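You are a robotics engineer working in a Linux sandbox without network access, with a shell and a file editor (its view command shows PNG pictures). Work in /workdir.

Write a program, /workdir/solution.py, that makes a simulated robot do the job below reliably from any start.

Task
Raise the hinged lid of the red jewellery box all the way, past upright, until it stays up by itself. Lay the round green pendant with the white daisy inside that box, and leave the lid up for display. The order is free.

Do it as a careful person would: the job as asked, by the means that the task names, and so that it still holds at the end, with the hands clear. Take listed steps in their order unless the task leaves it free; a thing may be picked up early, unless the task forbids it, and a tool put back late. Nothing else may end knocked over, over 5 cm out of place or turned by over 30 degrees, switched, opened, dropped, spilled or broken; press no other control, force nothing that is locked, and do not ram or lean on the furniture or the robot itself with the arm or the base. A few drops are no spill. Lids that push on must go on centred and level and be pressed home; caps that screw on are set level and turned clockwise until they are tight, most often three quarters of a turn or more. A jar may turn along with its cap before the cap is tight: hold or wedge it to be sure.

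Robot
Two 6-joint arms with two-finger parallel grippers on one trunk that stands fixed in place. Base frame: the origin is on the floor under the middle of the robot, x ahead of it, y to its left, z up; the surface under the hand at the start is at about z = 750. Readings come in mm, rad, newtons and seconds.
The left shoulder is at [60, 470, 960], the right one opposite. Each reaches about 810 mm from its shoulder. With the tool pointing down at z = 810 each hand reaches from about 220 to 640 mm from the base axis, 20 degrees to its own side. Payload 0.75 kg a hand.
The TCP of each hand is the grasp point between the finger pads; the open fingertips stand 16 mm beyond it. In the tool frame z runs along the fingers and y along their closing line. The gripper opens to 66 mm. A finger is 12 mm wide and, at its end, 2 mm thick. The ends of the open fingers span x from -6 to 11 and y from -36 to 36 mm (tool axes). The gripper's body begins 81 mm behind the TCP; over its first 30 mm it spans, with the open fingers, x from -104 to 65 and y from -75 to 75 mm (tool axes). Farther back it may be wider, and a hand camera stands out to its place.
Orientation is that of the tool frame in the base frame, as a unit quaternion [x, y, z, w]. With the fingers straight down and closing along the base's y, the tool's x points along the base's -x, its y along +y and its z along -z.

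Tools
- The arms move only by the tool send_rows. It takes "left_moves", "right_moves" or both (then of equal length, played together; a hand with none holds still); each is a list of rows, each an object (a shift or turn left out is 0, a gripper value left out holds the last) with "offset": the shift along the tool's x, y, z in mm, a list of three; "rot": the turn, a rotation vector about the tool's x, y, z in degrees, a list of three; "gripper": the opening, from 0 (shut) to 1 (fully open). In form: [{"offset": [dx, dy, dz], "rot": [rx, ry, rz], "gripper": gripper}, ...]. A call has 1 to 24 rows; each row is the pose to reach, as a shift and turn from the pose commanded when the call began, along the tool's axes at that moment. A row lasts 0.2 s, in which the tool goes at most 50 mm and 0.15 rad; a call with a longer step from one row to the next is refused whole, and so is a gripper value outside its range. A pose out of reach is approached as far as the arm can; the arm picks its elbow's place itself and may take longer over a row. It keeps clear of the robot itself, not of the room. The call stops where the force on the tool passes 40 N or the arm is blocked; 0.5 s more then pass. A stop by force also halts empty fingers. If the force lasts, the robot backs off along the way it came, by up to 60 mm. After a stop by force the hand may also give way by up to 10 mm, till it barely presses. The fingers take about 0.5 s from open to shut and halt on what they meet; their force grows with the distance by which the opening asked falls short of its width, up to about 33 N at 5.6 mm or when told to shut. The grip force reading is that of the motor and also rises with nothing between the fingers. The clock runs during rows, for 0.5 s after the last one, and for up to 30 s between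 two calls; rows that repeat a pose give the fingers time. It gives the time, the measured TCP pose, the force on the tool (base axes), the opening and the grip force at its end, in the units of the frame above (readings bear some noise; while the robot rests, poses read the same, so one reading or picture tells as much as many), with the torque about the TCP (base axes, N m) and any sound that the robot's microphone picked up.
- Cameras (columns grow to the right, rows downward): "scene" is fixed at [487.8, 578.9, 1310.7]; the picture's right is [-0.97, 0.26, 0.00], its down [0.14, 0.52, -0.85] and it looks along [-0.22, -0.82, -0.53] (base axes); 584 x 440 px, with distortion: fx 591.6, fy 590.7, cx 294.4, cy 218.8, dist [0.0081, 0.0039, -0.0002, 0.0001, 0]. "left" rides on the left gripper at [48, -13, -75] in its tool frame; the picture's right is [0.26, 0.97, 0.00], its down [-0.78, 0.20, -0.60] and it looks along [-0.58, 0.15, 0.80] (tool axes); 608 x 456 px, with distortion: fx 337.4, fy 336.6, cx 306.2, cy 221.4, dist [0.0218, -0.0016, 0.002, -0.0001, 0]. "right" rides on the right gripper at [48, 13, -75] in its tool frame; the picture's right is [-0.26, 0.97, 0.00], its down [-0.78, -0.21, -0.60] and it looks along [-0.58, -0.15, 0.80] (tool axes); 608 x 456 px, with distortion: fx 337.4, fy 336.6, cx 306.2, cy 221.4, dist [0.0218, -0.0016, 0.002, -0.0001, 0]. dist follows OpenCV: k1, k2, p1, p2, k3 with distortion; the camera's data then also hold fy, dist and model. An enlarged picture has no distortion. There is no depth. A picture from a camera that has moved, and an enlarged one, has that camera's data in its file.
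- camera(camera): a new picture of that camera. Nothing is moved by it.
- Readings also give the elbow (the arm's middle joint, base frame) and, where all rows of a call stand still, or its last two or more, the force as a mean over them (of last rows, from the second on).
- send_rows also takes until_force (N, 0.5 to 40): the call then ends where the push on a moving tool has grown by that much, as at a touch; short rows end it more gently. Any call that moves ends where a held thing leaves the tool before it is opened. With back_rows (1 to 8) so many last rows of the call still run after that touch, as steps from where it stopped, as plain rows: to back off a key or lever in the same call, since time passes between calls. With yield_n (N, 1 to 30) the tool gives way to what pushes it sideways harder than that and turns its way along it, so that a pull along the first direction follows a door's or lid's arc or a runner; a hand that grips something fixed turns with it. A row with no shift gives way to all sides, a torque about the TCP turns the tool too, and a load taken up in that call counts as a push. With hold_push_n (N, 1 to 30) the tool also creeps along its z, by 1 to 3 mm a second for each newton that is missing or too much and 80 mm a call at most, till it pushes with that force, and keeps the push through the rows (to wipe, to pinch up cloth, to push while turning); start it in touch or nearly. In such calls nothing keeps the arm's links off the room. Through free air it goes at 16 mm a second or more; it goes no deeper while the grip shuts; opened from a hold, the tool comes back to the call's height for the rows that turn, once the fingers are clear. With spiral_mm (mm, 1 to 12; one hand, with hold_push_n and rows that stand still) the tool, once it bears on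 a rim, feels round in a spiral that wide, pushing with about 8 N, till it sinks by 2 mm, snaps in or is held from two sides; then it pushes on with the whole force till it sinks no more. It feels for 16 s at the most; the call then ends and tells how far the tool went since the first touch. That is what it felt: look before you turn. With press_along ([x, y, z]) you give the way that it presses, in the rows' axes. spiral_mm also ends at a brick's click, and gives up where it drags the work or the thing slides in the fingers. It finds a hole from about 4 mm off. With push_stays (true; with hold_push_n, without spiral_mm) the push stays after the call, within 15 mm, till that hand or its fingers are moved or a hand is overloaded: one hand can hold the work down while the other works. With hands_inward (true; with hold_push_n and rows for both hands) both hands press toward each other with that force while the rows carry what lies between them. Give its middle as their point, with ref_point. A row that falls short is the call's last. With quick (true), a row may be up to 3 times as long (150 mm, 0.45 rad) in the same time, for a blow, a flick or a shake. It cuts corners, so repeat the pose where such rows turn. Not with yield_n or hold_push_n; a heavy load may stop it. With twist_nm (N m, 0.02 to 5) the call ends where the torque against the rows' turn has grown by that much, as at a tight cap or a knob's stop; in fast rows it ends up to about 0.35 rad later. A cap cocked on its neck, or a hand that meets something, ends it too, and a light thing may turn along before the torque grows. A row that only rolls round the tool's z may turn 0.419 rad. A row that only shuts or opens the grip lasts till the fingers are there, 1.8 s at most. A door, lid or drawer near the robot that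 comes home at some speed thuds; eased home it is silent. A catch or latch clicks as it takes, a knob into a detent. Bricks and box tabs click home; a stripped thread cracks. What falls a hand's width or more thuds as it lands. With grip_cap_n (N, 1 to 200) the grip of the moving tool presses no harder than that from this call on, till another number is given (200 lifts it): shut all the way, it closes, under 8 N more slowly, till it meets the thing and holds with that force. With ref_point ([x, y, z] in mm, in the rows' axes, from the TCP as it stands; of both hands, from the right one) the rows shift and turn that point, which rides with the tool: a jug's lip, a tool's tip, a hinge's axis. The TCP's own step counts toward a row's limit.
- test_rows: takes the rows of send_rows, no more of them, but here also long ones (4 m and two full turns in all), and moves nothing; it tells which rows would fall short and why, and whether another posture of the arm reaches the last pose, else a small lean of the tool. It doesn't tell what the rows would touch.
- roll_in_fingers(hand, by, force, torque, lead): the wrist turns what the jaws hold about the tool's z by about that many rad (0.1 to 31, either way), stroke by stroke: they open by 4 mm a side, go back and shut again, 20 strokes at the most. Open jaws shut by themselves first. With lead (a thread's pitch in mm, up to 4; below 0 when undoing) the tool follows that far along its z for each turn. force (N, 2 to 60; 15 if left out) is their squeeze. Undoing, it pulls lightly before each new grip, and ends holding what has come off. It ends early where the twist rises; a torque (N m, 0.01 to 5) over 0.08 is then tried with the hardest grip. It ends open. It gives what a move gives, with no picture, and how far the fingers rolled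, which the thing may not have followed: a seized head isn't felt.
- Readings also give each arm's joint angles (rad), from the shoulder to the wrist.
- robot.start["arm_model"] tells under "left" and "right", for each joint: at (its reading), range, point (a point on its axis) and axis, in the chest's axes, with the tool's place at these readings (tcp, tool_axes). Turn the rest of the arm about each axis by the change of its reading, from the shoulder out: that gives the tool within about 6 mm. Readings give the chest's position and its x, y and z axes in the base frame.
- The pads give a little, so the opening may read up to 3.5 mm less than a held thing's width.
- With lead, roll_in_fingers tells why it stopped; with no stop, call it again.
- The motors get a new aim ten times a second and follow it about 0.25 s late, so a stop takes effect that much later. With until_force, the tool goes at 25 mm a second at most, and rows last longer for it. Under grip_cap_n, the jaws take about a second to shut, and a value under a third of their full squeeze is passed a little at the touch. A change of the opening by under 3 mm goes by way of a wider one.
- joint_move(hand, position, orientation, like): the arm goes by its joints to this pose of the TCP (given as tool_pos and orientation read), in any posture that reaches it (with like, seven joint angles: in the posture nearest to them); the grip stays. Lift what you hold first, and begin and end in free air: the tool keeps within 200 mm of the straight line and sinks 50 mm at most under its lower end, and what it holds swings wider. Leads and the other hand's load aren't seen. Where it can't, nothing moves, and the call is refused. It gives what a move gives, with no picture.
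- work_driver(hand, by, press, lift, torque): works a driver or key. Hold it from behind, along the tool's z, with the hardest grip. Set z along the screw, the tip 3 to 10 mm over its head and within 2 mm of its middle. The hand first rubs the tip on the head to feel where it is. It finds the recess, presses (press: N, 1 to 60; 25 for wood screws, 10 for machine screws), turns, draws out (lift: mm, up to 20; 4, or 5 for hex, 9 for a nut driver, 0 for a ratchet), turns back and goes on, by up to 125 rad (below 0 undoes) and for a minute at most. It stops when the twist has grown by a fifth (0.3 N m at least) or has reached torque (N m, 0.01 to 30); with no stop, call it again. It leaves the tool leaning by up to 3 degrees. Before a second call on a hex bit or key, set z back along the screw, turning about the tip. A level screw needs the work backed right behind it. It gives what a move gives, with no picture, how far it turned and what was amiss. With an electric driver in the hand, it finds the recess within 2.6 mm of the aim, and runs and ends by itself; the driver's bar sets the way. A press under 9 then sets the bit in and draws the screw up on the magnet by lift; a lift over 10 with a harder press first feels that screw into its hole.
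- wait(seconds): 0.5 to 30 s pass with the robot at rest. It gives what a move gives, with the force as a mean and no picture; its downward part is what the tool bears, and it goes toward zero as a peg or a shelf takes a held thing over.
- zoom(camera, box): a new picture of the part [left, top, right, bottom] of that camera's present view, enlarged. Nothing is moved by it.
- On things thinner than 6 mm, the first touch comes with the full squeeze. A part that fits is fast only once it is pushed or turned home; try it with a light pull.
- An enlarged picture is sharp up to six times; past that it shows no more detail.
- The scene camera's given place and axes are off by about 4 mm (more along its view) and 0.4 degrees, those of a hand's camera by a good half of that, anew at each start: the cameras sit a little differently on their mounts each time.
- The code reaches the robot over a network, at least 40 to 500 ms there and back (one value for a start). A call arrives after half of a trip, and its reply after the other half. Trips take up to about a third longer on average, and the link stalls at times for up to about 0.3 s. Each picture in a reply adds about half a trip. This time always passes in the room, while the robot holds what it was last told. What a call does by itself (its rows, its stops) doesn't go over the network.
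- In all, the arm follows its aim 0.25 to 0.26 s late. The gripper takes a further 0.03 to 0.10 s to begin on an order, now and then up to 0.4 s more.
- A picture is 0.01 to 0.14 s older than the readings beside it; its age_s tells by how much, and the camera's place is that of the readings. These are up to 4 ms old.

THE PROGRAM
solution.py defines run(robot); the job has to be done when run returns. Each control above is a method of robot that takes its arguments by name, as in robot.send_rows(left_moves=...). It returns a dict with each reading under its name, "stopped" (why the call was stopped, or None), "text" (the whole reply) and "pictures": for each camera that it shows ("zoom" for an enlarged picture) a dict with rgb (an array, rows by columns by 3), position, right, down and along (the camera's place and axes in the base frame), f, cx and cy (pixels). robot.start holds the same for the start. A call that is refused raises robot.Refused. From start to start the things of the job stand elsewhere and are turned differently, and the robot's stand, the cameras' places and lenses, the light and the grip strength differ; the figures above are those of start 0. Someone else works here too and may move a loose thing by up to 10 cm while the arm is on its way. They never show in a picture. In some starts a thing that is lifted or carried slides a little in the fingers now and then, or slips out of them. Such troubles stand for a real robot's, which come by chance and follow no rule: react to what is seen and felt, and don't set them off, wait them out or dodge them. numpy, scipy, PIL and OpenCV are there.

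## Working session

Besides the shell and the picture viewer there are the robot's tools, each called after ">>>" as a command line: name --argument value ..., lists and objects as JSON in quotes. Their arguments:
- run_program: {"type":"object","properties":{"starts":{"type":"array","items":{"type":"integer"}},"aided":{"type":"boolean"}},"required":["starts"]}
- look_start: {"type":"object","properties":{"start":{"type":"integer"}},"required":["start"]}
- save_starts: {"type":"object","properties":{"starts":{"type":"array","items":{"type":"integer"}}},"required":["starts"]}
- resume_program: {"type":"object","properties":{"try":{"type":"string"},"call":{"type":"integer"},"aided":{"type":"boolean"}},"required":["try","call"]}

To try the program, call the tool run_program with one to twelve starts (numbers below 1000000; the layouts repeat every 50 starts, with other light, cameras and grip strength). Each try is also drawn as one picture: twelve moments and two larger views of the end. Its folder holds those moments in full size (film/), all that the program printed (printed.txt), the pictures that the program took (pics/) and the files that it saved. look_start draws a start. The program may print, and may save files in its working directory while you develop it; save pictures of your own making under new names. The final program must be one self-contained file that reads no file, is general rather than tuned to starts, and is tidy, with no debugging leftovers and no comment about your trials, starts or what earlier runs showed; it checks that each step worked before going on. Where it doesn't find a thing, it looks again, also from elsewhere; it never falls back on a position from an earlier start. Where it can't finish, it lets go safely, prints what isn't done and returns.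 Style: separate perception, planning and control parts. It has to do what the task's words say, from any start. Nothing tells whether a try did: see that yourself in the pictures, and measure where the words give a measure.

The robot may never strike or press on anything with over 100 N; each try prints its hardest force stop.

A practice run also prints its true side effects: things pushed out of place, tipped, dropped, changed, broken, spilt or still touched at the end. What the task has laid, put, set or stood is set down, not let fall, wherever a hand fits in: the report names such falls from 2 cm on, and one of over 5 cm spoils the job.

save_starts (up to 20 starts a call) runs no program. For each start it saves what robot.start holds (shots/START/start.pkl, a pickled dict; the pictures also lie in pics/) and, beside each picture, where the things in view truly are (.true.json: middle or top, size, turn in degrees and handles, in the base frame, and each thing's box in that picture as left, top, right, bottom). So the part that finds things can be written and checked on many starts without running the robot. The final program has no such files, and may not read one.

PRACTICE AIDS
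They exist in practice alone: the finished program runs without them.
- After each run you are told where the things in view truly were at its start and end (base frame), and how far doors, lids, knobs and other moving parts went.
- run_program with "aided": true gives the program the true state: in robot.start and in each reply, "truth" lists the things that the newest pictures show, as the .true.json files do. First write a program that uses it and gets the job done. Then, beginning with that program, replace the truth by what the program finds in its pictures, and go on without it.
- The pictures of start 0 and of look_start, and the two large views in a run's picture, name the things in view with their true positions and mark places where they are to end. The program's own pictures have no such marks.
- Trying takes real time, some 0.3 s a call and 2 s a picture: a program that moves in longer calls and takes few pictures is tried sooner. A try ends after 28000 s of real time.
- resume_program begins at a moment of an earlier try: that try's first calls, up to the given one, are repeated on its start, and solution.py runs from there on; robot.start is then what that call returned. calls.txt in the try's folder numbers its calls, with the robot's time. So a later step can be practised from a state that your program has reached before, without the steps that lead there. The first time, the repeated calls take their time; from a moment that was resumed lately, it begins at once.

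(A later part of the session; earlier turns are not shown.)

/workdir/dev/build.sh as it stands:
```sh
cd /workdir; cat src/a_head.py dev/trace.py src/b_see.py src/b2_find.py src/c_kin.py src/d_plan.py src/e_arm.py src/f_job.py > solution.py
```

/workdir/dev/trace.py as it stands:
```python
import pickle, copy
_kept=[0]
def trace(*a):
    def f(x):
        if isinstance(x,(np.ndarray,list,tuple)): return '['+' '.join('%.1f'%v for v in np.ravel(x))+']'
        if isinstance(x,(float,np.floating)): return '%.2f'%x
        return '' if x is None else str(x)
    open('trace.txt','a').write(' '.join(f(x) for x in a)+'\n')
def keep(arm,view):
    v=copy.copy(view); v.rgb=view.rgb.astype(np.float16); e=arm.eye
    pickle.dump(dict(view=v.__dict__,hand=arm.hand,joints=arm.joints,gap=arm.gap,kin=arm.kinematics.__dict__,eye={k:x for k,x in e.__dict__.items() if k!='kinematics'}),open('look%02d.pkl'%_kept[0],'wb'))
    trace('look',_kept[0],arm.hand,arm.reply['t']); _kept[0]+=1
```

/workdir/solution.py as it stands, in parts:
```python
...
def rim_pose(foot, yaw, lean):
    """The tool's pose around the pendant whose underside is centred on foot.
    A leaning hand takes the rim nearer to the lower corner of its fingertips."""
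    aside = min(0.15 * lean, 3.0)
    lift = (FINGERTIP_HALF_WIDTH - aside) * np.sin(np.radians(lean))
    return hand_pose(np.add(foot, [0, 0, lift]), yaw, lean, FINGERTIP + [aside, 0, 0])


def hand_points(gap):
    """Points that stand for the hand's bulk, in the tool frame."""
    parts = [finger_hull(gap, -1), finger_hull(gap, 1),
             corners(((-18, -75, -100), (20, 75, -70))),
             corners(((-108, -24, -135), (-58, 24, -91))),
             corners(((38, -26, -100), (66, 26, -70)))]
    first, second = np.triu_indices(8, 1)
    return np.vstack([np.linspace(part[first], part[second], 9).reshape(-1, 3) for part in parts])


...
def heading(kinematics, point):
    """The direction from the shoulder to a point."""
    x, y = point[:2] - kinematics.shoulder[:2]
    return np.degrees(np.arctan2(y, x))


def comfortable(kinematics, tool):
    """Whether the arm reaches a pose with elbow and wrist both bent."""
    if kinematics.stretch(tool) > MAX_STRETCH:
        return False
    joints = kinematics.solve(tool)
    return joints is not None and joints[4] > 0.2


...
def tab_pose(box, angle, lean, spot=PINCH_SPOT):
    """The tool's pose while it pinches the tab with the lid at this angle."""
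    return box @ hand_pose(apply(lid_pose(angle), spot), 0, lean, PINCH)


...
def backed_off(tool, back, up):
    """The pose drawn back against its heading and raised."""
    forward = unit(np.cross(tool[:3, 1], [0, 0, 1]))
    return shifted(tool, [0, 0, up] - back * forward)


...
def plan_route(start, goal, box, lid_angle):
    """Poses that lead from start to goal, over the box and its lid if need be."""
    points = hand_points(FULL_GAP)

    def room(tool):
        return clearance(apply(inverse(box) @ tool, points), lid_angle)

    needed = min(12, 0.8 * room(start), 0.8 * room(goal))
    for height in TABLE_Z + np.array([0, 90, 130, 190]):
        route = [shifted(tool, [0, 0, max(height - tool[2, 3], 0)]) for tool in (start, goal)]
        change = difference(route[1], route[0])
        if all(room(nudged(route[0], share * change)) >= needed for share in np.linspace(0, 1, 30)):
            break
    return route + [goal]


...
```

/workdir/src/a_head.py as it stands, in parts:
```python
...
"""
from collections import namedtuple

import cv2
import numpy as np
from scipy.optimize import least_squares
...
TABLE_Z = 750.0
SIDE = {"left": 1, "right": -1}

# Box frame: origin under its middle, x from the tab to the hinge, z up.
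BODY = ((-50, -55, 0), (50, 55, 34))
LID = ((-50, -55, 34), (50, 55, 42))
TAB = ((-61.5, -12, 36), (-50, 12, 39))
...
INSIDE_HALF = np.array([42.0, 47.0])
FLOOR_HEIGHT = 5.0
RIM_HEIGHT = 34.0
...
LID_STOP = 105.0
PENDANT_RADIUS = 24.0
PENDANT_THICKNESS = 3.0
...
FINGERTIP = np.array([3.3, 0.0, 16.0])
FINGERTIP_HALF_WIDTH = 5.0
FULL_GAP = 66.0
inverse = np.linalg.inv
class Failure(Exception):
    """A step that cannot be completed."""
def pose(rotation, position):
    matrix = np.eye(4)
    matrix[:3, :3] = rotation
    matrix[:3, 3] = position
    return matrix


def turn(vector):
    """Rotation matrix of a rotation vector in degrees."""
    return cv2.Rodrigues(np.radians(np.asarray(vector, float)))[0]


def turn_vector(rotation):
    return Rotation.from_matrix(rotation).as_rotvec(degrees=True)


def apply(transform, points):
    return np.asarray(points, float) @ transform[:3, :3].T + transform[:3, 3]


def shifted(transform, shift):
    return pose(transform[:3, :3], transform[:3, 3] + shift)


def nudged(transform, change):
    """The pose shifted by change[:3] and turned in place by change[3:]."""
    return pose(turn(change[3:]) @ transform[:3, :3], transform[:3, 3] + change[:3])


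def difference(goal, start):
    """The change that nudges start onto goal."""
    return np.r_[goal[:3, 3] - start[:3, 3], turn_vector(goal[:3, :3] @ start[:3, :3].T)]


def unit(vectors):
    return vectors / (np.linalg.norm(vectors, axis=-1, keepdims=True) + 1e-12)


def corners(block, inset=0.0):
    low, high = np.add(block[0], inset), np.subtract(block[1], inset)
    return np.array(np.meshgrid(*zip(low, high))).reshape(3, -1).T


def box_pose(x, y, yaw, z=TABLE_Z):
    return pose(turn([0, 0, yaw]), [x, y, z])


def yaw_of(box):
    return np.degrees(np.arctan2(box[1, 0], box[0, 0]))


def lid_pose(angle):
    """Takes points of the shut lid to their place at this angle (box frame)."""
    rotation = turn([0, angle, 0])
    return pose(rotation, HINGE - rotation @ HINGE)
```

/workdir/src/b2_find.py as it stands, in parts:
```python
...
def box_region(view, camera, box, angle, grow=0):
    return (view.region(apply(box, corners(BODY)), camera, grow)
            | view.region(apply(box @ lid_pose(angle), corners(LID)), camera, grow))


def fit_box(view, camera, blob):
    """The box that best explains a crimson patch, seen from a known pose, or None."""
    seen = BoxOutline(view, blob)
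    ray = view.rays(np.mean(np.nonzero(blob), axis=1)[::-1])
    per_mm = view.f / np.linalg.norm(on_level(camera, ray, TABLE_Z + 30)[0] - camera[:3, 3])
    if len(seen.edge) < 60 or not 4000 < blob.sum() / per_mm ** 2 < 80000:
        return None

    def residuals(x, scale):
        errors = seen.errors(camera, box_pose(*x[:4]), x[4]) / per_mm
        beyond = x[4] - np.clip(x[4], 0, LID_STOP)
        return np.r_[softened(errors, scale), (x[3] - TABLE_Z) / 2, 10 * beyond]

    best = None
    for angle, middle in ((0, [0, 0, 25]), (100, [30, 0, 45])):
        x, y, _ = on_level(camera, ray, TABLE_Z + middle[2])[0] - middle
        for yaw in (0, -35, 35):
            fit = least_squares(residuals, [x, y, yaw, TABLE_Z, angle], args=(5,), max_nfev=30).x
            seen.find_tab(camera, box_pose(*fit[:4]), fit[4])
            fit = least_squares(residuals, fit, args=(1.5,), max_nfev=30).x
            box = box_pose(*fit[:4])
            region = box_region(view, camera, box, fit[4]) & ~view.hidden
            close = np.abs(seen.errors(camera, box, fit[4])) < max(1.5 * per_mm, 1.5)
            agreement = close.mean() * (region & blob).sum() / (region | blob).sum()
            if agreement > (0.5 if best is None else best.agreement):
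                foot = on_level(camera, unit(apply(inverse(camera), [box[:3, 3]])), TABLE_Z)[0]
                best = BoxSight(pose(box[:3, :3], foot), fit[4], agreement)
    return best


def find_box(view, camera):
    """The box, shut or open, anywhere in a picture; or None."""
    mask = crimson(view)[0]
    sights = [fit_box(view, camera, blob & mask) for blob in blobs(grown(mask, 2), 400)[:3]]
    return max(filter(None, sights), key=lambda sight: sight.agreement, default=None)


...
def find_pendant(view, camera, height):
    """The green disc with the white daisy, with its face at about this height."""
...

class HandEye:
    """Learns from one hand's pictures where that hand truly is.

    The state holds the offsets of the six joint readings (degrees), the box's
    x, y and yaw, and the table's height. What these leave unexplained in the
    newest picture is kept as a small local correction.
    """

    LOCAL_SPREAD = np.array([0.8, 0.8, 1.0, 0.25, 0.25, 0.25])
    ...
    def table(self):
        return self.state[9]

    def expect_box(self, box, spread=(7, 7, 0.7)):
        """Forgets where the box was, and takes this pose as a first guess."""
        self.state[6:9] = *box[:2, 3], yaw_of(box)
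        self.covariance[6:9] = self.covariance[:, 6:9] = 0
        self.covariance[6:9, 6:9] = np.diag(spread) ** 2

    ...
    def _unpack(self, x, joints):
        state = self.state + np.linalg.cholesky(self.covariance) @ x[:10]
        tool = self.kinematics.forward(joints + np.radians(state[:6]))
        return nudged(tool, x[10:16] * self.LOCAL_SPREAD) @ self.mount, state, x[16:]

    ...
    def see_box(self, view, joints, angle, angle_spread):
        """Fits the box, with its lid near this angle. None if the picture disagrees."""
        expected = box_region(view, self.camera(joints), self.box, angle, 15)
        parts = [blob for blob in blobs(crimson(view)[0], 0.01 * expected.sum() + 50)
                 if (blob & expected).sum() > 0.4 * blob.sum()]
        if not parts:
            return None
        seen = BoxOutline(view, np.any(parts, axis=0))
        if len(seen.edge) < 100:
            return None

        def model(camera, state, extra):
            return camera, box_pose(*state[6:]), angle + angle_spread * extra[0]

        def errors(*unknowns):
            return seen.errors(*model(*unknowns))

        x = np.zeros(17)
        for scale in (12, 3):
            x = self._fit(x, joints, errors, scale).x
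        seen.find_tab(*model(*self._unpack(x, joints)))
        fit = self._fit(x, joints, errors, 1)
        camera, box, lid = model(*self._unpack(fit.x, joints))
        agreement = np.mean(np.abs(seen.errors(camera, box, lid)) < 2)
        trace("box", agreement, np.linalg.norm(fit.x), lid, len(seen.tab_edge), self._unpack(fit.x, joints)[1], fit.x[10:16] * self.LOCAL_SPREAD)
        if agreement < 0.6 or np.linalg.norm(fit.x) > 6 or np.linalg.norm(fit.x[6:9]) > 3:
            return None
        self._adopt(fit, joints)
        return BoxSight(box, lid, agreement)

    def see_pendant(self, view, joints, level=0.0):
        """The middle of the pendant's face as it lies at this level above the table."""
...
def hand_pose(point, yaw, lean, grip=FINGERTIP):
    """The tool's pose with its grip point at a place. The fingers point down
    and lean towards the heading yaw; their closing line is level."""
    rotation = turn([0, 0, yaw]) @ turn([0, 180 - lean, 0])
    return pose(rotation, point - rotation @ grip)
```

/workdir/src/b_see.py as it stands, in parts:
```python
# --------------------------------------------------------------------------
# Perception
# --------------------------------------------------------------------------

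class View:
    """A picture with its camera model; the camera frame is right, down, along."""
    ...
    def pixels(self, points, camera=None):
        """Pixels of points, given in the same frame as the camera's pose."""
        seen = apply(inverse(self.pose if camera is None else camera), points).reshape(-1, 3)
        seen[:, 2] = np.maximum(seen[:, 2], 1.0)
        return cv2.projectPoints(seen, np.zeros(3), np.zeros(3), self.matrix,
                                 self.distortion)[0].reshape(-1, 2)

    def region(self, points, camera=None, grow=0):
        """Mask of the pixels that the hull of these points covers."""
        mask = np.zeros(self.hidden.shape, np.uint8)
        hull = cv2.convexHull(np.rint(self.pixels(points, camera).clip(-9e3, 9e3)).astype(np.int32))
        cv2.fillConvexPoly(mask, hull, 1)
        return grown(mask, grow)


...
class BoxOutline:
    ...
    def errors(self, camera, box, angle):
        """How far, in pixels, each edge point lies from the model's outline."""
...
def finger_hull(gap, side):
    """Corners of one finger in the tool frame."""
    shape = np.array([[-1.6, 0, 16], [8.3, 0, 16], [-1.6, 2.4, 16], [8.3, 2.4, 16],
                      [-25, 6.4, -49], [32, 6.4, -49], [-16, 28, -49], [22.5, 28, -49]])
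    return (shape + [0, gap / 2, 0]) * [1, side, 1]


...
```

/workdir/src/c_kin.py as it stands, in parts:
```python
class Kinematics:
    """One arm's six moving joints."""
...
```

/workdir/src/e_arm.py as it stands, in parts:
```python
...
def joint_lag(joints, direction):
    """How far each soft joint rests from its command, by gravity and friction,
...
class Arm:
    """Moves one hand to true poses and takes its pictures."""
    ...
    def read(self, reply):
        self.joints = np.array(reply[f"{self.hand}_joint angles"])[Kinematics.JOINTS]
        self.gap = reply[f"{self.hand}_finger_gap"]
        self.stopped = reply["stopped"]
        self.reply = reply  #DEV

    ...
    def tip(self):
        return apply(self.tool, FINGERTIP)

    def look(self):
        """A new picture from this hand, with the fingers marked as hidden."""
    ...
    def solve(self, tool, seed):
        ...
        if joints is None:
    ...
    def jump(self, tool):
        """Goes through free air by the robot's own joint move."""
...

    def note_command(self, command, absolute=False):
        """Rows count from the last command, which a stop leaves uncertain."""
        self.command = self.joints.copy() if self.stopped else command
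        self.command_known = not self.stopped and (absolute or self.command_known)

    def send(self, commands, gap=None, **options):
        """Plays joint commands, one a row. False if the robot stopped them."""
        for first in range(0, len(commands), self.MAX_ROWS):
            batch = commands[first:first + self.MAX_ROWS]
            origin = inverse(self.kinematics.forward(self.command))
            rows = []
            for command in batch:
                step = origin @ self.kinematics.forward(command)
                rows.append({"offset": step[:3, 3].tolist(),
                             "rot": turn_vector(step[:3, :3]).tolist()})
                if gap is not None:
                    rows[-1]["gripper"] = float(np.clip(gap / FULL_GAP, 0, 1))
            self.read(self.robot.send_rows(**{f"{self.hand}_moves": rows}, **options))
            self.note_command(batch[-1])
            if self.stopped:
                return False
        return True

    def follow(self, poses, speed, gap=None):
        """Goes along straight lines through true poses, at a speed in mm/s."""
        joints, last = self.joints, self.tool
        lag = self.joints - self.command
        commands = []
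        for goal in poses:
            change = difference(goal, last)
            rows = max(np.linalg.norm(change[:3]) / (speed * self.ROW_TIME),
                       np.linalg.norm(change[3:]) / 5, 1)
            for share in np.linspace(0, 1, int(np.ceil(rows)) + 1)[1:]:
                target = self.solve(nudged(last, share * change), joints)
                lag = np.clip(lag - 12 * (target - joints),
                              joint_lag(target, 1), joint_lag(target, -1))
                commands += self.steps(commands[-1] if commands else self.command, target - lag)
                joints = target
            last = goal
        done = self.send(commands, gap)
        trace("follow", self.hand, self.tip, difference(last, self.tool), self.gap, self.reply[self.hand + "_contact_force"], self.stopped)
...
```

```bash
cd /workdir && cp -r src dev/src_v1 && python3 - <<'E'
import re
s=open('src/b2_find.py').read()
i=s.index('# --------------------------------------------------------------------------\n# Planning')
s=s[:i]
# lid part-way hypothesis, coverage check, clutter
s=s.replace('for angle, middle in ((0, [0, 0, 25]), (100, [30, 0, 45])):','for angle, middle in ((0, [0, 0, 25]), (50, [10, 0, 45]), (100, [30, 0, 45])):')
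s=s.replace('''        agreement = np.mean(np.abs(seen.errors(camera, box, lid)) < 2)
        trace("box", agreement, np.linalg.norm(fit.x), lid, len(seen.tab_edge), self._unpack(fit.x, joints)[1], fit.x[10:16] * self.LOCAL_SPREAD)
        if agreement < 0.6 or np.linalg.norm(fit.x) > 6 or np.linalg.norm(fit.x[6:9]) > 3:
            return None
''','''        agreement = np.mean(np.abs(seen.errors(camera, box, lid)) < 2)
        on_lid = view.region(apply(box @ lid_pose(lid), corners(LID)), camera) & ~view.hidden
        lid_shows = (on_lid & np.any(parts, axis=0)).sum() / (on_lid.sum() + 1)
        trace("box", agreement, lid_shows, np.linalg.norm(fit.x), lid, len(seen.tab_edge), self._unpack(fit.x, joints)[1], fit.x[10:16] * self.LOCAL_SPREAD)
        surprising = np.linalg.norm(fit.x) > 6 or np.linalg.norm(fit.x[6:9]) > 3
        if agreement < 0.7 or lid_shows < 0.6 or surprising:
            return None
''')
s=s.replace('''class HandEye:''','''def find_clutter(view, camera, middle):
    """Points of the table around middle that bright or coloured things cover."""
    grid = np.stack(np.mgrid[-240:241:4, -240:241:4, 0:1], -1)[:, :, 0] + middle
    where = view.pixels(grid, camera).reshape(*grid.shape[:2], 2).astype(np.float32)
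    shown = cv2.remap(np.uint8(~view.hidden), where, None, cv2.INTER_NEAREST) > 0
    colour = cv2.remap(view.rgb, where, None, cv2.INTER_LINEAR)
    colour[~shown] = np.median(colour[shown], axis=0)
    odd = np.log((colour + 15) / (cv2.medianBlur(np.uint8(colour), 35) + 15.0))
    return grid[shown & ((odd.mean(2) > 0.55) | (np.ptp(odd, axis=2) > 0.3))]


class HandEye:''')
open('src/b2_find.py','w').write(s)
k=open('src/c_kin.py').read()
open('src/c_kin.py','w').write('''# --------------------------------------------------------------------------
# Planning
# --------------------------------------------------------------------------

'''+k)
a=open('src/a_head.py').read()
a=a.replace('''SIDE = {"left": 1, "right": -1}
''','''SIDE = {"left": 1, "right": -1}
BASE_PLATE = ((-200, -620, 760), (180, 620, 835))
''').replace('from collections import namedtuple\n','from collections import namedtuple\nfrom functools import lru_cache\nfrom itertools import product\n')
open('src/a_head.py','w').write(a)
E
cat > src/d_plan.py <<'E'
MAX_STRETCH = 578.0
EASY_STRETCH = 555.0
LID_UP = LID_STOP - 4
CARRY_HEIGHT = RIM_HEIGHT + 7
TAB_GAP = 44.0
APPROACH_GAP = 2 * PENDANT_RADIUS + 11
RELEASE_GAP = 2 * PENDANT_RADIUS + 4
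BOX_LEANS = (20, 25)
TABLE_LEANS = (0, 10, -10, 20, -20, 30)
PINCH = FINGERTIP - [0, 0, 4]
PINCH_SPOT = np.array([-59.0, 0.0, 37.5])

Grasp = namedtuple("Grasp", "yaw lean room")
Placing = namedtuple("Placing", "spot yaw in_box")  # in the box frame
Transfer = namedtuple("Transfer", "grasp placing")


class World:
    """What is known so far; the pendant's place is the middle of its underside."""

    def __init__(self):
        self.box = None
        self.lid_angle = 0.0
        self.pendant = None
        self.clutter = np.zeros((0, 3))
        self.missed_yaws = []

    def within_box(self, point):
        return (np.abs(apply(inverse(self.box), point)[:2]) < INSIDE_HALF).all()

    def room(self, tool, gap):
        """The hand's distance from the box and from the robot's base plate.
        The lid and the plate are given a wider berth."""
        points = apply(tool, hand_points(gap))
        plate = distance_to_block(points, BASE_PLATE)
        points = apply(inverse(self.box), points)
        inside = np.maximum((INSIDE_HALF - np.abs(points[:, :2])).min(1), 0)
        walls = np.hypot(distance_to_block(points, BODY), inside)
        points = apply(inverse(lid_pose(self.lid_angle)), points)
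        lid = np.minimum(distance_to_block(points, LID), distance_to_block(points, TAB))
        return min(walls.min(), lid.min() / 2, plate.min() - 6)

    def clutter_distance(self, points):
        offsets = self.clutter[:, None, :2] - np.atleast_2d(points)[:, :2]
        return np.linalg.norm(offsets, axis=2).min(initial=1000)


def hand_pose(point, yaw, lean, grip=FINGERTIP):
    """The tool's pose with its grip point at a place. The fingers point down
    and lean towards the heading yaw; their closing line is level."""
    rotation = turn([0, 0, yaw]) @ turn([0, 180 - lean, 0])
    return pose(rotation, point - rotation @ grip)


def rim_pose(foot, yaw, lean):
    """The tool's pose around the pendant whose underside is centred on foot.
    A leaning hand takes the rim nearer to the lower corner of its fingertips."""
    aside = np.clip(0.12 * lean, -3, 3)
    lift = (FINGERTIP_HALF_WIDTH - abs(aside)) * abs(np.sin(np.radians(lean)))
    return hand_pose(np.add(foot, [0, 0, lift]), yaw, lean, FINGERTIP + [aside, 0, 0])


def tab_pose(box, angle, leans, spot=PINCH_SPOT):
    """The tool's pose while it pinches the tab with the lid at this angle."""
    lean = np.interp(angle, [0, 70, LID_STOP], leans)
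    return box @ hand_pose(apply(lid_pose(angle), spot), 0, lean, PINCH)


def parking_pose(hand):
    return hand_pose([280, SIDE[hand] * 400, TABLE_Z + 210], -SIDE[hand] * 20, 5)


def backed_off(tool, back, up):
    """The pose drawn back against its heading and raised."""
    forward = unit(np.cross(tool[:3, 1], [0, 0, 1]))
    return shifted(tool, [0, 0, up] - back * forward)


@lru_cache
def hand_points(gap):
    """Points that stand for the hand's bulk, in the tool frame."""
    parts = [finger_hull(gap, -1), finger_hull(gap, 1),
             corners(((-18, -75, -100), (20, 75, -70))),
             corners(((-108, -24, -135), (-58, 24, -91))),
             corners(((38, -26, -100), (66, 26, -70)))]
    first, second = np.triu_indices(8, 1)
    return np.vstack([np.linspace(part[first], part[second], 9).reshape(-1, 3) for part in parts])


def distance_to_block(points, block):
    beyond = np.maximum(np.subtract(block[0], points), np.subtract(points, block[1]))
    return np.linalg.norm(np.maximum(beyond, 0), axis=-1)


def heading(kinematics, point):
    """The direction from the shoulder to a point."""
    x, y = point[:2] - kinematics.shoulder[:2]
    return np.degrees(np.arctan2(y, x))


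def comfortable(kinematics, tool, stretch=MAX_STRETCH):
    """Whether the arm reaches a pose with elbow and wrist both bent."""
    if kinematics.stretch(tool) > stretch:
        return False
    joints = kinematics.solve(tool)
    return joints is not None and joints[4] > 0.2


def plan_view(world, kinematics, target, distance, height=105):
    """A pose from which the hand's camera sees a place on the table."""
    for farther, higher, swing in product(range(0, 400, 25), (0, 60), (0, -25, 25)):
        above = hand_pose([*target[:2], TABLE_Z], heading(kinematics, target) + swing, 12)
        tool = backed_off(above, distance + farther, height + higher)
        if world.room(tool, FULL_GAP) > 12 and comfortable(kinematics, tool, EASY_STRETCH):
            return tool
    raise Failure(f"there is no view of {np.round(target)}")


def plan_swing(world, kinematics):
    """The hand's leans at the start, middle and end of the lid's arc, or None."""
    for stretch, first, last in product((EASY_STRETCH, MAX_STRETCH), (30, 15, 0), range(25, 51, 5)):
        leans = (first, max(first + 15, last), last)
        path = [tab_pose(world.box, angle, leans) for angle in (0, 50, LID_STOP + 5)]
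        points = apply(backed_off(path[0], 15, 0), hand_points(TAB_GAP))
        if (distance_to_block(points, BASE_PLATE).min() > 8
                and all(comfortable(kinematics, tool, stretch) for tool in path)):
            return leans
    return None


def plan_grasp(world, kinematics, foot, lean, near_yaw=None):
    """The roomiest way to stand around the pendant at a place, or None."""
    straight = heading(kinematics, foot)
    options = []
    for yaw in straight + np.arange(-100, 101, 10):
        tool = rim_pose(foot, yaw, lean)
        if kinematics.stretch(tool) > MAX_STRETCH:
            continue
        room = world.room(tool, APPROACH_GAP)
        tips = apply(tool, FINGERTIP + [[0, APPROACH_GAP / 2, 0], [0, -APPROACH_GAP / 2, 0]])
        score = (min(room, 15) + min(world.clutter_distance(tips), 20) / 2
                 - 0.02 * abs(yaw - (straight if near_yaw is None else near_yaw))
                 - 3 * sum(abs(yaw - missed) < 15 for missed in world.missed_yaws))
        options.append((score, Grasp(yaw, lean, room)))
    for _, grasp in sorted(options, reverse=True):
        if grasp.room > 2 and comfortable(kinematics, rim_pose(foot, grasp.yaw, lean)):
            return grasp
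    return None


def plan_placing(world, kinematics, lean):
    """The roomiest way to set the pendant on the box's floor, or None."""
    straight = heading(kinematics, world.box[:3, 3]) - yaw_of(world.box)
    options = []
    for yaw, x, y in product(range(-60, 61, 10), range(0, 9, 2), range(-8, 9, 4)):
        spot = (x, y, FLOOR_HEIGHT)
        tool = world.box @ rim_pose(spot, yaw, lean)
        if abs(yaw - straight) < 70 and kinematics.stretch(tool) <= MAX_STRETCH:
            room = world.room(tool, RELEASE_GAP)
            if room > 3:
                options.append((room - 0.01 * abs(yaw - straight), spot, yaw))
    for _, spot, yaw in sorted(options, reverse=True):
        if comfortable(kinematics, world.box @ rim_pose(spot, yaw, lean)):
            return Placing(spot, yaw, True)
    return None


def plan_delivery(world, kinematics):
    """How one hand brings the pendant straight into the box, or None."""
    for lean in BOX_LEANS:
        grasp = plan_grasp(world, kinematics, world.pendant, lean)
        placing = grasp and grasp.room > 5 and plan_placing(world, kinematics, lean)
        if placing:
            return Transfer(grasp, placing)
    return None


def plan_relay(world, giver, takers):
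    """How one hand brings the pendant to a bare place on the table from which
    a hand can deliver it, or None."""
    grasps = filter(None, (plan_grasp(world, giver, world.pendant, lean) for lean in TABLE_LEANS))
    grasps = sorted(grasps, key=lambda grasp: 0.1 * abs(grasp.lean) - min(grasp.room, 10))
    ways = [(taker, lean) for lean in BOX_LEANS for taker in takers
            if plan_placing(world, taker, lean)]
    ways = [way for way in ways if way[1] == ways[0][1]]

    def cost(spot):
        place = apply(world.box, spot)
        return np.linalg.norm(place - world.pendant) - 10 * min(world.clutter_distance(place), 55)

    def handy(place):
        around = place + [[12, 12, 0], [12, -12, 0], [-12, 12, 0], [-12, -12, 0]]
        return any(all(plan_grasp(world, taker, foot, lean) for foot in around)
                   for taker, lean in ways)

    spots = np.mgrid[-230:-20:15, -210:211:15, 0:1].reshape(3, -1).T
    spots = spots[(distance_to_block(spots, BODY) > 2 * PENDANT_RADIUS)
                  & (distance_to_block(apply(world.box, spots), BASE_PLATE) > 90)]
    for grasp, spot in product(grasps, sorted(spots, key=cost)):
        place = apply(world.box, spot)
        release = plan_grasp(world, giver, place, grasp.lean, grasp.yaw)
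        if release and release.room > 10 and handy(place):
            return Transfer(grasp, Placing(spot, release.yaw - yaw_of(world.box), False))
    return None


def plan_route(world, start, goal, gap, least_height=0):
    """Poses that lead from start to goal, over the box and its lid if need be."""
    needed = min(12, 0.8 * world.room(start, gap), 0.8 * world.room(goal, gap))
    for height in TABLE_Z + np.array([least_height, 100, 140, 190]):
        route = [shifted(tool, [0, 0, max(height - tool[2, 3], 0)]) for tool in (start, goal)]
        change = difference(route[1], route[0])
        if all(world.room(nudged(route[0], share * change), gap) >= needed
               for share in np.linspace(0, 1, 30)):
            break
    return route + [goal]


E
python3 - <<'E'
s=open('/workdir/src/e_arm.py').read()
i=s.index('    def note_command')
s=s[:i]+'''    def note_command(self, command, absolute=False):
        """Rows count from the last command, which a stop leaves uncertain."""
        self.command = self.joints.copy() if self.stopped else command
        self.command_known = not self.stopped and (absolute or self.command_known)
        if self.stopped:
            trace("STOP", self.tip, self.gap, self.reply["text"][:400])
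            raise Failure(self.stopped)

    def send(self, commands, gap=None, **options):
        """Plays joint commands, one a row."""
        for first in range(0, len(commands), self.MAX_ROWS):
            batch = commands[first:first + self.MAX_ROWS]
            origin = inverse(self.kinematics.forward(self.command))
            rows = []
            for command in batch:
                step = origin @ self.kinematics.forward(command)
                rows.append({"offset": step[:3, 3].tolist(),
                             "rot": turn_vector(step[:3, :3]).tolist()})
                if gap is not None:
                    rows[-1]["gripper"] = float(np.clip(gap / FULL_GAP, 0, 1))
            self.read(self.robot.send_rows(**{f"{self.hand}_moves": rows}, **options))
            self.note_command(batch[-1])

    def steps(self, start, end):
        """Joint commands from start to end, none too long for one row."""
        change = difference(self.kinematics.forward(end), self.kinematics.forward(start))
        count = int(max(np.linalg.norm(change[:3]) / 45, np.linalg.norm(change[3:]) / 7.5)) + 1
        return list(np.linspace(start, end, count + 1)[1:])

    def follow(self, poses, speed, gap=None):
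        """Goes along straight lines through true poses, at a speed in mm/s."""
        joints, last = self.joints, self.tool
        lag = self.joints - self.command
        commands = []
        for goal in poses:
            change = difference(goal, last)
            rows = max(np.linalg.norm(change[:3]) / (speed * self.ROW_TIME),
                       np.linalg.norm(change[3:]) / 5, 1)
            for share in np.linspace(0, 1, int(np.ceil(rows)) + 1)[1:]:
                target = self.solve(nudged(last, share * change), joints)
                lag = np.clip(lag - 12 * (target - joints),
                              joint_lag(target, 1), joint_lag(target, -1))
                commands += self.steps(commands[-1] if commands else self.command, target - lag)
                joints = target
            last = goal
        self.send(commands, gap)
        trace("follow", self.hand, self.tip, difference(last, self.tool), self.gap, self.reply[self.hand + "_contact_force"], self.kinematics.stretch(self.tool))

    def settle(self, goal, tolerance=1.2):
        """Nudges the joints that friction has left short of a true pose."""
        for _ in range(5):
            if np.linalg.norm(apply(goal, FINGERTIP) - self.tip) < tolerance:
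                return
            target = self.solve(goal, self.joints)
            error = target - self.joints
            lag = self.joints - self.command
            lag = np.where(error > 0, np.minimum(lag, joint_lag(target, 1)),
                           np.maximum(lag, joint_lag(target, -1)))
            command = np.where(np.abs(error) > 0.0013, target - lag, self.command)
            self.send(self.steps(self.command, command))
            trace("settle", self.hand, self.tip, difference(goal, self.tool))

    def relax(self):
        """Takes the strain off the joints without moving the hand."""
        self.send(self.steps(self.command, self.joints - joint_lag(self.joints, 0)))
        trace("relax", self.hand, self.tip, self.reply[self.hand + "_contact_force"])

    def touch_down(self, goal):
        """Lowers the hand until it rests lightly on what lies under this pose."""
        for depth in (2, 3.5, 5, 7):
            aim = shifted(goal, [0, 0, -depth])
            self.follow([aim], 20)
            if self.tool[2, 3] - aim[2, 3] > 1.6:
                break
        self.relax()

    def set_gap(self, gap, force=200, rows=3):
        self.send([self.command] * rows, gap, grip_cap_n=force)
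        trace("gap", self.hand, self.tip, self.gap, self.reply[self.hand + "_grasp_force"], self.reply[self.hand + "_contact_force"])

    def holds(self, width):
        return width - 4 < self.gap < width + 1.5


'''
open('/workdir/src/e_arm.py','w').write(s)
E
cat > src/f_job.py <<'E'
# --------------------------------------------------------------------------
# The job
# --------------------------------------------------------------------------

class Job:
    """Takes the step that is due, checks it, and recovers when it fails."""

    MAX_STEPS = 20

    def __init__(self, robot):
        self.robot = robot
        self.arms = [Arm(robot, hand) for hand in SIDE]
        self.world = World()
        self.arm = None
        self.picked_at = None
        self.confirmed = False

    def Z(self, X, w=70):  #DEV
        c=View(self.robot.start["pictures"]["scene"]).pixels(X)[0]; c=np.clip(c,[w,w*.75],[583-w,439-w*.75]); self.robot.zoom(camera='scene',box=[int(c[0]-w),int(c[1]-w*.75),int(c[0]+w),int(c[1]+w*.75)])  #DEV

    # Moving about

    def travel(self, goal, arm=None):
        """Brings the empty hand to a pose in free air."""
        arm = arm or self.arm
        for _ in range(2):
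            if not arm.command_known:
                arm.jump(shifted(arm.tool, [0, 0, 5]))
            far = np.linalg.norm(difference(goal, arm.tool)[:2]) > 120
            route = plan_route(self.world, arm.tool, goal, FULL_GAP, 100 if far else 0)
            arm.follow(route, 150, FULL_GAP)
            if np.linalg.norm(difference(goal, arm.tool)[:3]) < 10:
                return
            arm.command_known = False
        raise Failure(f"the {arm.hand} hand did not get to its place")

    def park(self, arm):
        goal = parking_pose(arm.hand)
        if np.linalg.norm(difference(goal, arm.tool)[:3]) > 30:
            self.travel(goal, arm)

    def use(self, arm):
        """Makes this the working hand; the other one goes aside."""
        if arm is not self.arm:
            self.park(next(other for other in self.arms if other is not arm))
            arm.eye.expect_box(self.world.box)
            self.arm = arm

    def nearest_arms(self, point):
        return sorted(self.arms, key=lambda arm: np.linalg.norm(point - arm.kinematics.shoulder))

    # Looking

    def look_at_box(self, angle_spread=1.0, view=None):
        """Measures the box and its lid from the working hand; returns its shift."""
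        arm, world = self.arm, self.world
        view = view or arm.look()
        sight = arm.eye.see_box(view, arm.joints, world.lid_angle, angle_spread)
        if sight is None:
            guess = find_box(view, arm.eye.camera(arm.joints))
            box, angle = (guess.pose, guess.angle) if guess else (world.box, world.lid_angle)
            arm.eye.expect_box(box, (25, 25, 10))
            sight = arm.eye.see_box(view, arm.joints, angle, 10)
        if sight is None:
            self.box_lost = True
            raise Failure("the box is not where it was")
        shift = np.linalg.norm(difference(sight.pose, world.box))
        world.box, world.lid_angle = sight.pose, sight.angle
        return shift

    def look_at_pendant(self, view=None):
        """Measures the pendant from the working hand; returns its shift."""
        arm, world = self.arm, self.world
        before, world.pendant = world.pendant, None
        level = FLOOR_HEIGHT if world.within_box(before) else 0
        face = arm.eye.see_pendant(view or arm.look(), arm.joints, level)
        if face is None:
            raise Failure("the pendant is not where it was")
        world.pendant = face - [0, 0, PENDANT_THICKNESS]
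        return np.linalg.norm(world.pendant - before)

    def inspect_box(self, angle_spread=1.0):
        self.travel(plan_view(self.world, self.arm.kinematics, self.world.box[:3, 3], 100))
        view = self.arm.look()
        self.look_at_box(angle_spread, view)
        return view

    def inspect_pendant(self):
        """Measures the pendant, and what lies around it, from above."""
        arm, world = self.arm, self.world
        self.travel(plan_view(world, arm.kinematics, world.pendant, 60))
        view = arm.look()
        self.look_at_pendant(view)
        camera = arm.eye.camera(arm.joints)
        view.hidden |= box_region(view, camera, world.box, world.lid_angle, 8)
        clutter = find_clutter(view, camera, world.pendant)
        world.clutter = clutter[np.linalg.norm(clutter - world.pendant, axis=1) > PENDANT_RADIUS + 5]

    # Steps

    def raise_lid(self):
        """Pinches the tab lightly from both sides and follows its arc to the stop."""
        world = self.world
        arm = self.nearest_arms(world.box[:3, 3])[0]
        self.use(arm)
        self.inspect_box()
        leans = plan_swing(world, arm.kinematics)
        if leans is None:
            raise Failure("the lid is out of reach")
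        trace("leans", leans)

        def pinch():
            return tab_pose(world.box, world.lid_angle, leans)

        def check():
            if self.look_at_box(0.3 if world.lid_angle < 3 else 1) > 8:
                raise Failure("the box has moved")

        self.travel(backed_off(pinch(), 22, 22))
        check()
        arm.follow([backed_off(pinch(), 1.5, 0)], 30, TAB_GAP)
        check()
        arm.settle(pinch())
        arm.relax()
        arm.set_gap(0, 2.5, 8)
        if not arm.holds(2 * TAB[1][1]):
            raise Failure("the tab is not between the fingers")
        spot = apply(inverse(world.box @ lid_pose(world.lid_angle)) @ arm.tool, PINCH)
        angles = np.arange(LID_STOP + 3, world.lid_angle + 1, -3)[::-1]
        arm.eye.expect_box(world.box, (10, 10, 4))
        world.lid_angle = LID_UP - 1
        arm.follow([tab_pose(world.box, angle, leans, spot) for angle in angles], 50)
        arm.set_gap(TAB_GAP)
        arm.follow([backed_off(arm.tool, 40, 15)], 60)
        self.inspect_box(6)

    def plan_transfer(self, arms):
        """The first of these arms that can deliver the pendant, else relay it."""
        takers = [arm.kinematics for arm in self.arms]
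        for relay, arm in product((False, True), arms):
            transfer = (plan_relay(self.world, arm.kinematics, takers) if relay
                        else plan_delivery(self.world, arm.kinematics))
            if transfer:
                trace("plan", arm.hand, *transfer.grasp, *transfer.placing)
                return arm, transfer
        raise Failure("the pendant is out of reach")

    def move_pendant(self):
        """Brings the pendant into the box, or first to a handier place."""
        arm, _ = self.plan_transfer(self.nearest_arms(self.world.pendant))
        if arm is not self.arm:
            self.use(arm)
            self.inspect_box()
        self.inspect_pendant()
        _, (grasp, placing) = self.plan_transfer([arm])
        self.take(grasp)
        if placing.in_box:
            self.lay_in_box(placing, grasp.lean)
        else:
            self.lay(self.world.box @ rim_pose(placing.spot, placing.yaw, grasp.lean))

    def take(self, grasp):
        """Sets the fingertips on the table on both sides of the pendant and lifts it."""
        arm, world = self.arm, self.world

        def goal():
            return rim_pose(world.pendant, grasp.yaw, grasp.lean)

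        def check():
            if self.look_at_pendant() > 10:
                raise Failure("the pendant has moved")

        self.travel(backed_off(goal(), 0, 20))
        check()
        allowance = np.zeros(3)
        for _ in range(3):
            arm.follow([shifted(goal(), allowance + [0, 0, 5])], 25, APPROACH_GAP)
            check()
            arm.settle(shifted(goal(), allowance + [0, 0, 4.5]), 1.5)
            arm.touch_down(shifted(goal(), allowance))
            check()
            miss = (apply(goal(), FINGERTIP) - arm.tip) * [1, 1, 0]
            trace("miss", miss @ goal()[:3, :3], apply(goal(), FINGERTIP) - arm.tip)
            if abs(miss @ goal()[:3, 0]) < 2:
                break
            allowance += 0.5 * miss
        world.missed_yaws.append(grasp.yaw)
        arm.set_gap(0, 20, 6)
        if not arm.holds(2 * PENDANT_RADIUS):
            raise Failure("the fingers missed the pendant")
        self.picked_at = arm.tool
        arm.follow([backed_off(arm.tool, 0, CARRY_HEIGHT)], 40)
        self.check_hold()
        world.missed_yaws.clear()

    def check_hold(self):
        if not self.arm.holds(2 * PENDANT_RADIUS):
            raise Failure("the pendant slipped out")

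    def carry(self, goal):
        """Brings the pendant above a pose, just high enough to pass the box's rim."""
        above = shifted(goal, [0, 0, self.picked_at[2, 3] + CARRY_HEIGHT - goal[2, 3]])
        self.arm.follow(plan_route(self.world, self.arm.tool, above, RELEASE_GAP), 70)
        self.check_hold()
        return above

    def lay(self, goal):
        """Sets the pendant down before letting go, and draws the hand up."""
        arm = self.arm
        arm.settle(self.carry(goal), 2.5)
        arm.touch_down(goal)
        trace("laid", difference(goal, arm.tool))
        arm.look()  #DEV
        arm.set_gap(RELEASE_GAP)
        self.picked_at = None
        self.world.pendant = arm.tip
        arm.follow([backed_off(arm.tool, 8, 45)], 30)

    def lay_in_box(self, placing, lean):
        world = self.world
        for _ in range(3):
            self.carry(backed_off(world.box @ rim_pose(placing.spot, placing.yaw, lean), 110, 0))
            if self.look_at_box() < 10:
                self.lay(world.box @ rim_pose(placing.spot, placing.yaw, lean))
                return
            placing = plan_placing(world, self.arm.kinematics, lean)
            if placing is None:
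                break
        raise Failure("the box has moved")

    def confirm(self):
        """Looks into the box: the pendant must lie flat on its floor under the raised lid."""
        world = self.world
        self.travel(plan_view(world, self.arm.kinematics, world.box[:3, 3], 60))
        view = self.arm.look()
        self.look_at_box(3, view)
        self.look_at_pendant(view)
        trace("confirm", apply(inverse(world.box), world.pendant))
        self.confirmed = world.lid_angle >= LID_UP and world.within_box(world.pendant)

    def step(self):
        world = self.world
        if world.lid_angle < LID_UP:
            self.raise_lid()
        elif world.pendant is None:
            self.search_pendant()
        elif not world.within_box(world.pendant):
            self.move_pendant()
        else:
            self.confirm()

    def search_pendant(self):
        world, arm = self.world, self.arm
        self.travel(plan_view(world, arm.kinematics, arm.tip, 110, 170))
        view = arm.look()
        seen = find_pendant(view, arm.eye.camera(arm.joints), TABLE_Z + PENDANT_THICKNESS)
        if seen is None:
            view = View(self.robot.camera(camera="scene")["pictures"]["scene"])
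            seen = find_pendant(view, view.pose, TABLE_Z + PENDANT_THICKNESS)
        if seen is None:
            raise KeyError("lost")
        world.pendant = seen.middle - [0, 0, PENDANT_THICKNESS]

    def recover(self):
        """Lets go of what the hand holds, safely, and lifts the hand clear."""
        arm = self.arm
        if self.picked_at is not None:
            if arm.holds(2 * PENDANT_RADIUS):
                self.lay(self.picked_at)
                return
            self.picked_at = self.world.pendant = None
            arm.look(); self.Z(arm.tip, 80)  #DEV
        if 5 < arm.gap < RELEASE_GAP - 1:
            arm.set_gap(arm.gap + 6)
        arm.follow([backed_off(arm.tool, 0, max(25, TABLE_Z + 60 - arm.tip[2]))], 50)

    def work(self):
        scene = View(self.robot.start["pictures"]["scene"])
        self.world.box = find_box(scene, scene.pose).pose
        self.world.pendant = find_pendant(scene, scene.pose, TABLE_Z + 3).middle - [0, 0, 3]
        failed = False
        for _ in range(self.MAX_STEPS):
            try:
                if failed:
                    self.recover()
                failed = False
                self.step()
            except (Failure, self.robot.Refused) as problem:
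                print(problem)
                trace("FAIL", problem)
                failed = True
            if self.confirmed:
                break
        self.park(self.arm)
        print("done" if self.confirmed else "NOT DONE")


def run(robot):
    try:
        Job(robot).work()
    except KeyError as e:
        print("lost", e)
E
sed -i "s/trace('look',_kept\[0\],arm.hand,arm.reply\['t'\])/trace('look',_kept[0],arm.hand,arm.reply['t'],arm.tip)/" dev/trace.py
sh dev/build.sh
cat > dev/pl.py <<'E'
import pickle,sys,json,time
exec(''.join(open('src/'+f).read() for f in['a_head.py','b_see.py','b2_find.py','c_kin.py','d_plan.py']))
st=pickle.load(open(f'shots/0/start.pkl','rb'));K={h:Kinematics(st,h) for h in SIDE}
for s in range(40):
    T={t['name']:t for c in('left','right','scene') for t in json.load(open(f'shots/{s}/pics/000_{c}.true.json'))['things']}
    w=World();w.box=box_pose(*T['red jewellery box']['centre'][:2],0);w.pendant=np.r_[T['daisy pendant']['centre'][:2],750]
    t=time.time()
    h=min(K,key=lambda h:np.linalg.norm(K[h].shoulder-w.box[:3,3]));sw=plan_swing(w,K[h]);o=f'{s} {w.box[:2,3]} {w.pendant[:2]} {h[0]}{sw}'
    w.lid_angle=104
    order=sorted(K,key=lambda h:np.linalg.norm(K[h].shoulder-w.pendant))
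    for relay,h in product((0,1),order):
        p=plan_relay(w,K[h],list(K.values())) if relay else plan_delivery(w,K[h])
        if p: o+=f' {"RELAY" if relay else ""} {h[0]} y{p.grasp.yaw:.0f} l{p.grasp.lean} r{p.grasp.room:.0f} -> {apply(w.box,p.placing.spot)[:2]} y{p.placing.yaw:.0f}';break
    print(o,'%.1fs'%(time.time()-t))
E
python3 dev/pl.py
```

```text
0 [440.  20.] [ 300. -195.] l(30, 50, 50)  r y69 l20 r27 -> [446.  28.] y40 0.1s
1 [440.  70.] [ 418. -143.] l(30, 45, 35) RELAY r y42 l0 r35 -> [390. -65.] y41 0.5s
2 [390.  70.] [ 323. -216.] l(30, 45, 25)  r y64 l20 r49 -> [396.  74.] y40 0.1s
3 [490. -30.] [ 309. -126.] r(30, 50, 50)  r y54 l20 r34 -> [496. -22.] y40 0.1s
4 [390.  70.] [350. -75.] l(30, 45, 25)  r y54 l20 r36 -> [396.  74.] y40 0.0s
5 [440.  20.] [ 256. -102.] l(30, 50, 50)  r y132 l20 r19 -> [446.  28.] y40 0.1s
6 [440.  20.] [ 272. -121.] l(30, 50, 50)  r y109 l20 r18 -> [446.  28.] y40 0.1s
7 [440.  20.] [ 407. -170.] l(30, 50, 50)  r y41 l20 r50 -> [446.  28.] y40 0.1s
8 [390.  20.] [ 348. -134.] l(30, 45, 35)  r y49 l20 r41 -> [396.  28.] y40 0.1s
9 [440. 120.] [295. -70.] l(30, 45, 25)  l y-66 l20 r22 -> [446. 116.] y-40 0.1s
10 [440.  20.] [ 266. -203.] l(30, 50, 50)  r y122 l20 r21 -> [446.  28.] y40 0.1s
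11 [390.  70.] [ 388. -133.] l(30, 45, 25)  r y46 l20 r47 -> [396.  74.] y40 0.0s
12 [390.  70.] [ 308. -105.] l(30, 45, 25)  r y56 l20 r33 -> [396.  74.] y40 0.0s
13 [490.  70.] [ 305. -137.] l(30, 45, 45)  l y-68 l25 r29 -> [498.  62.] y-30 0.1s
14 [390.  70.] [ 319. -147.] l(30, 45, 25)  r y51 l20 r45 -> [396.  74.] y40 0.0s
15 [390. 120.] [216. -24.] l(30, 45, 25)  l y-172 l20 r19 -> [396. 116.] y-40 0.1s
16 [390. 120.] [279.  89.] l(30, 45, 25)  l y-160 l20 r16 -> [396. 116.] y-40 0.1s
17 [440. 120.] [ 284. -126.] l(30, 45, 25)  l y-79 l20 r16 -> [446. 116.] y-40 0.1s
18 [390.  70.] [ 233. -146.] l(30, 45, 25)  r y152 l20 r18 -> [396.  74.] y40 0.0s
19 [390. 120.] [ 245. -116.] l(30, 45, 25)  l y-132 l25 r14 -> [398. 112.] y-30 0.1s
20 [390. 120.] [251.   5.] l(30, 45, 25)  l y-138 l20 r20 -> [396. 116.] y-40 0.1s
21 [390.  70.] [ 266. -136.] l(30, 45, 25)  r y118 l20 r18 -> [396.  74.] y40 0.0s
22 [390.  20.] [ 253. -123.] l(30, 45, 35)  r y131 l20 r16 -> [396.  28.] y40 0.1s
23 [390.  70.] [221. -42.] l(30, 45, 25)  r y159 l20 r16 -> [396.  74.] y40 0.1s
24 [490.  70.] [ 299. -166.] l(30, 45, 45) RELAY r y52 l0 r44 -> [ 305. -110.] y56 0.4s
25 [390.  20.] [ 286. -286.] l(30, 45, 35)  r y79 l20 r18 -> [396.  28.] y40 0.1s
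26 [440.  70.] [ 411. -212.] l(30, 45, 35) RELAY r y36 l0 r72 -> [360. -80.] y32 0.6s
27 [390. 120.] [ 286. -151.] l(30, 45, 25)  l y-80 l25 r17 -> [398. 112.] y-30 0.1s
28 [390.  70.] [ 317. -132.] l(30, 45, 25)  r y53 l20 r42 -> [396.  74.] y40 0.0s
29 [440.  20.] [ 255. -172.] l(30, 50, 50)  r y137 l20 r23 -> [446.  28.] y40 0.1s
30 [440.  70.] [326. -44.] l(30, 45, 35)  l y-63 l20 r34 -> [446.  66.] y-40 0.1s
31 [390.  70.] [347. -40.] l(30, 45, 25)  r y56 l20 r30 -> [396.  74.] y40 0.0s
32 [390.  20.] [ 213. -195.] l(30, 45, 35)  r y161 l20 r9 -> [396.  28.] y40 0.1s
33 [440.  20.] [324. -36.] l(30, 50, 50)  r y59 l20 r35 -> [446.  28.] y40 0.1s
34 [390.  70.] [259. -30.] l(30, 45, 25)  r y126 l20 r17 -> [396.  74.] y40 0.0s
35 [490.  70.] [297. -49.] l(30, 45, 45)  l y-65 l20 r23 -> [496.  66.] y-40 0.1s
36 [390.  70.] [ 412. -121.] l(30, 45, 25)  r y45 l20 r36 -> [396.  74.] y40 0.0s
37 [490.  70.] [304. -59.] l(30, 45, 45)  l y-65 l20 r30 -> [496.  66.] y-40 0.1s
38 [390.  70.] [264. -29.] l(30, 45, 25)  r y125 l20 r21 -> [396.  74.] y40 0.0s
39 [440. 120.] [ 234. -102.] l(30, 45, 25)  l y-143 l25 r15 -> [448. 112.] y-30 0.1s
```

```bash
cd /workdir && python3 - <<'E'
s=open('src/d_plan.py').read()
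i=s.index('def plan_route')
s=s[:i]+'''def plan_route(world, start, goal, gap, least_height=0):
    """Poses that lead from start to goal. Where the straight way is tight, the
    hand turns after or before it shifts, or else goes higher."""
    needed = min(12, 0.8 * world.room(start, gap), 0.8 * world.room(goal, gap))

    def free(first, second):
        change = difference(second, first)
        return all(world.room(nudged(first, share * change), gap) >= needed
                   for share in np.linspace(0, 1, 25))

    for height in TABLE_Z + np.array([least_height, 100, 140, 190]):
        first, last = (shifted(tool, [0, 0, max(height - tool[2, 3], 0)]) for tool in (start, goal))
        for middle in (last, pose(first[:3, :3], last[:3, 3]), pose(last[:3, :3], first[:3, 3])):
            if free(first, middle) and free(middle, last):
                return [first, middle, last, goal]
    return [first, last, goal]


'''
open('src/d_plan.py','w').write(s)
E
sh dev/build.sh
```

```text
(no output)
```

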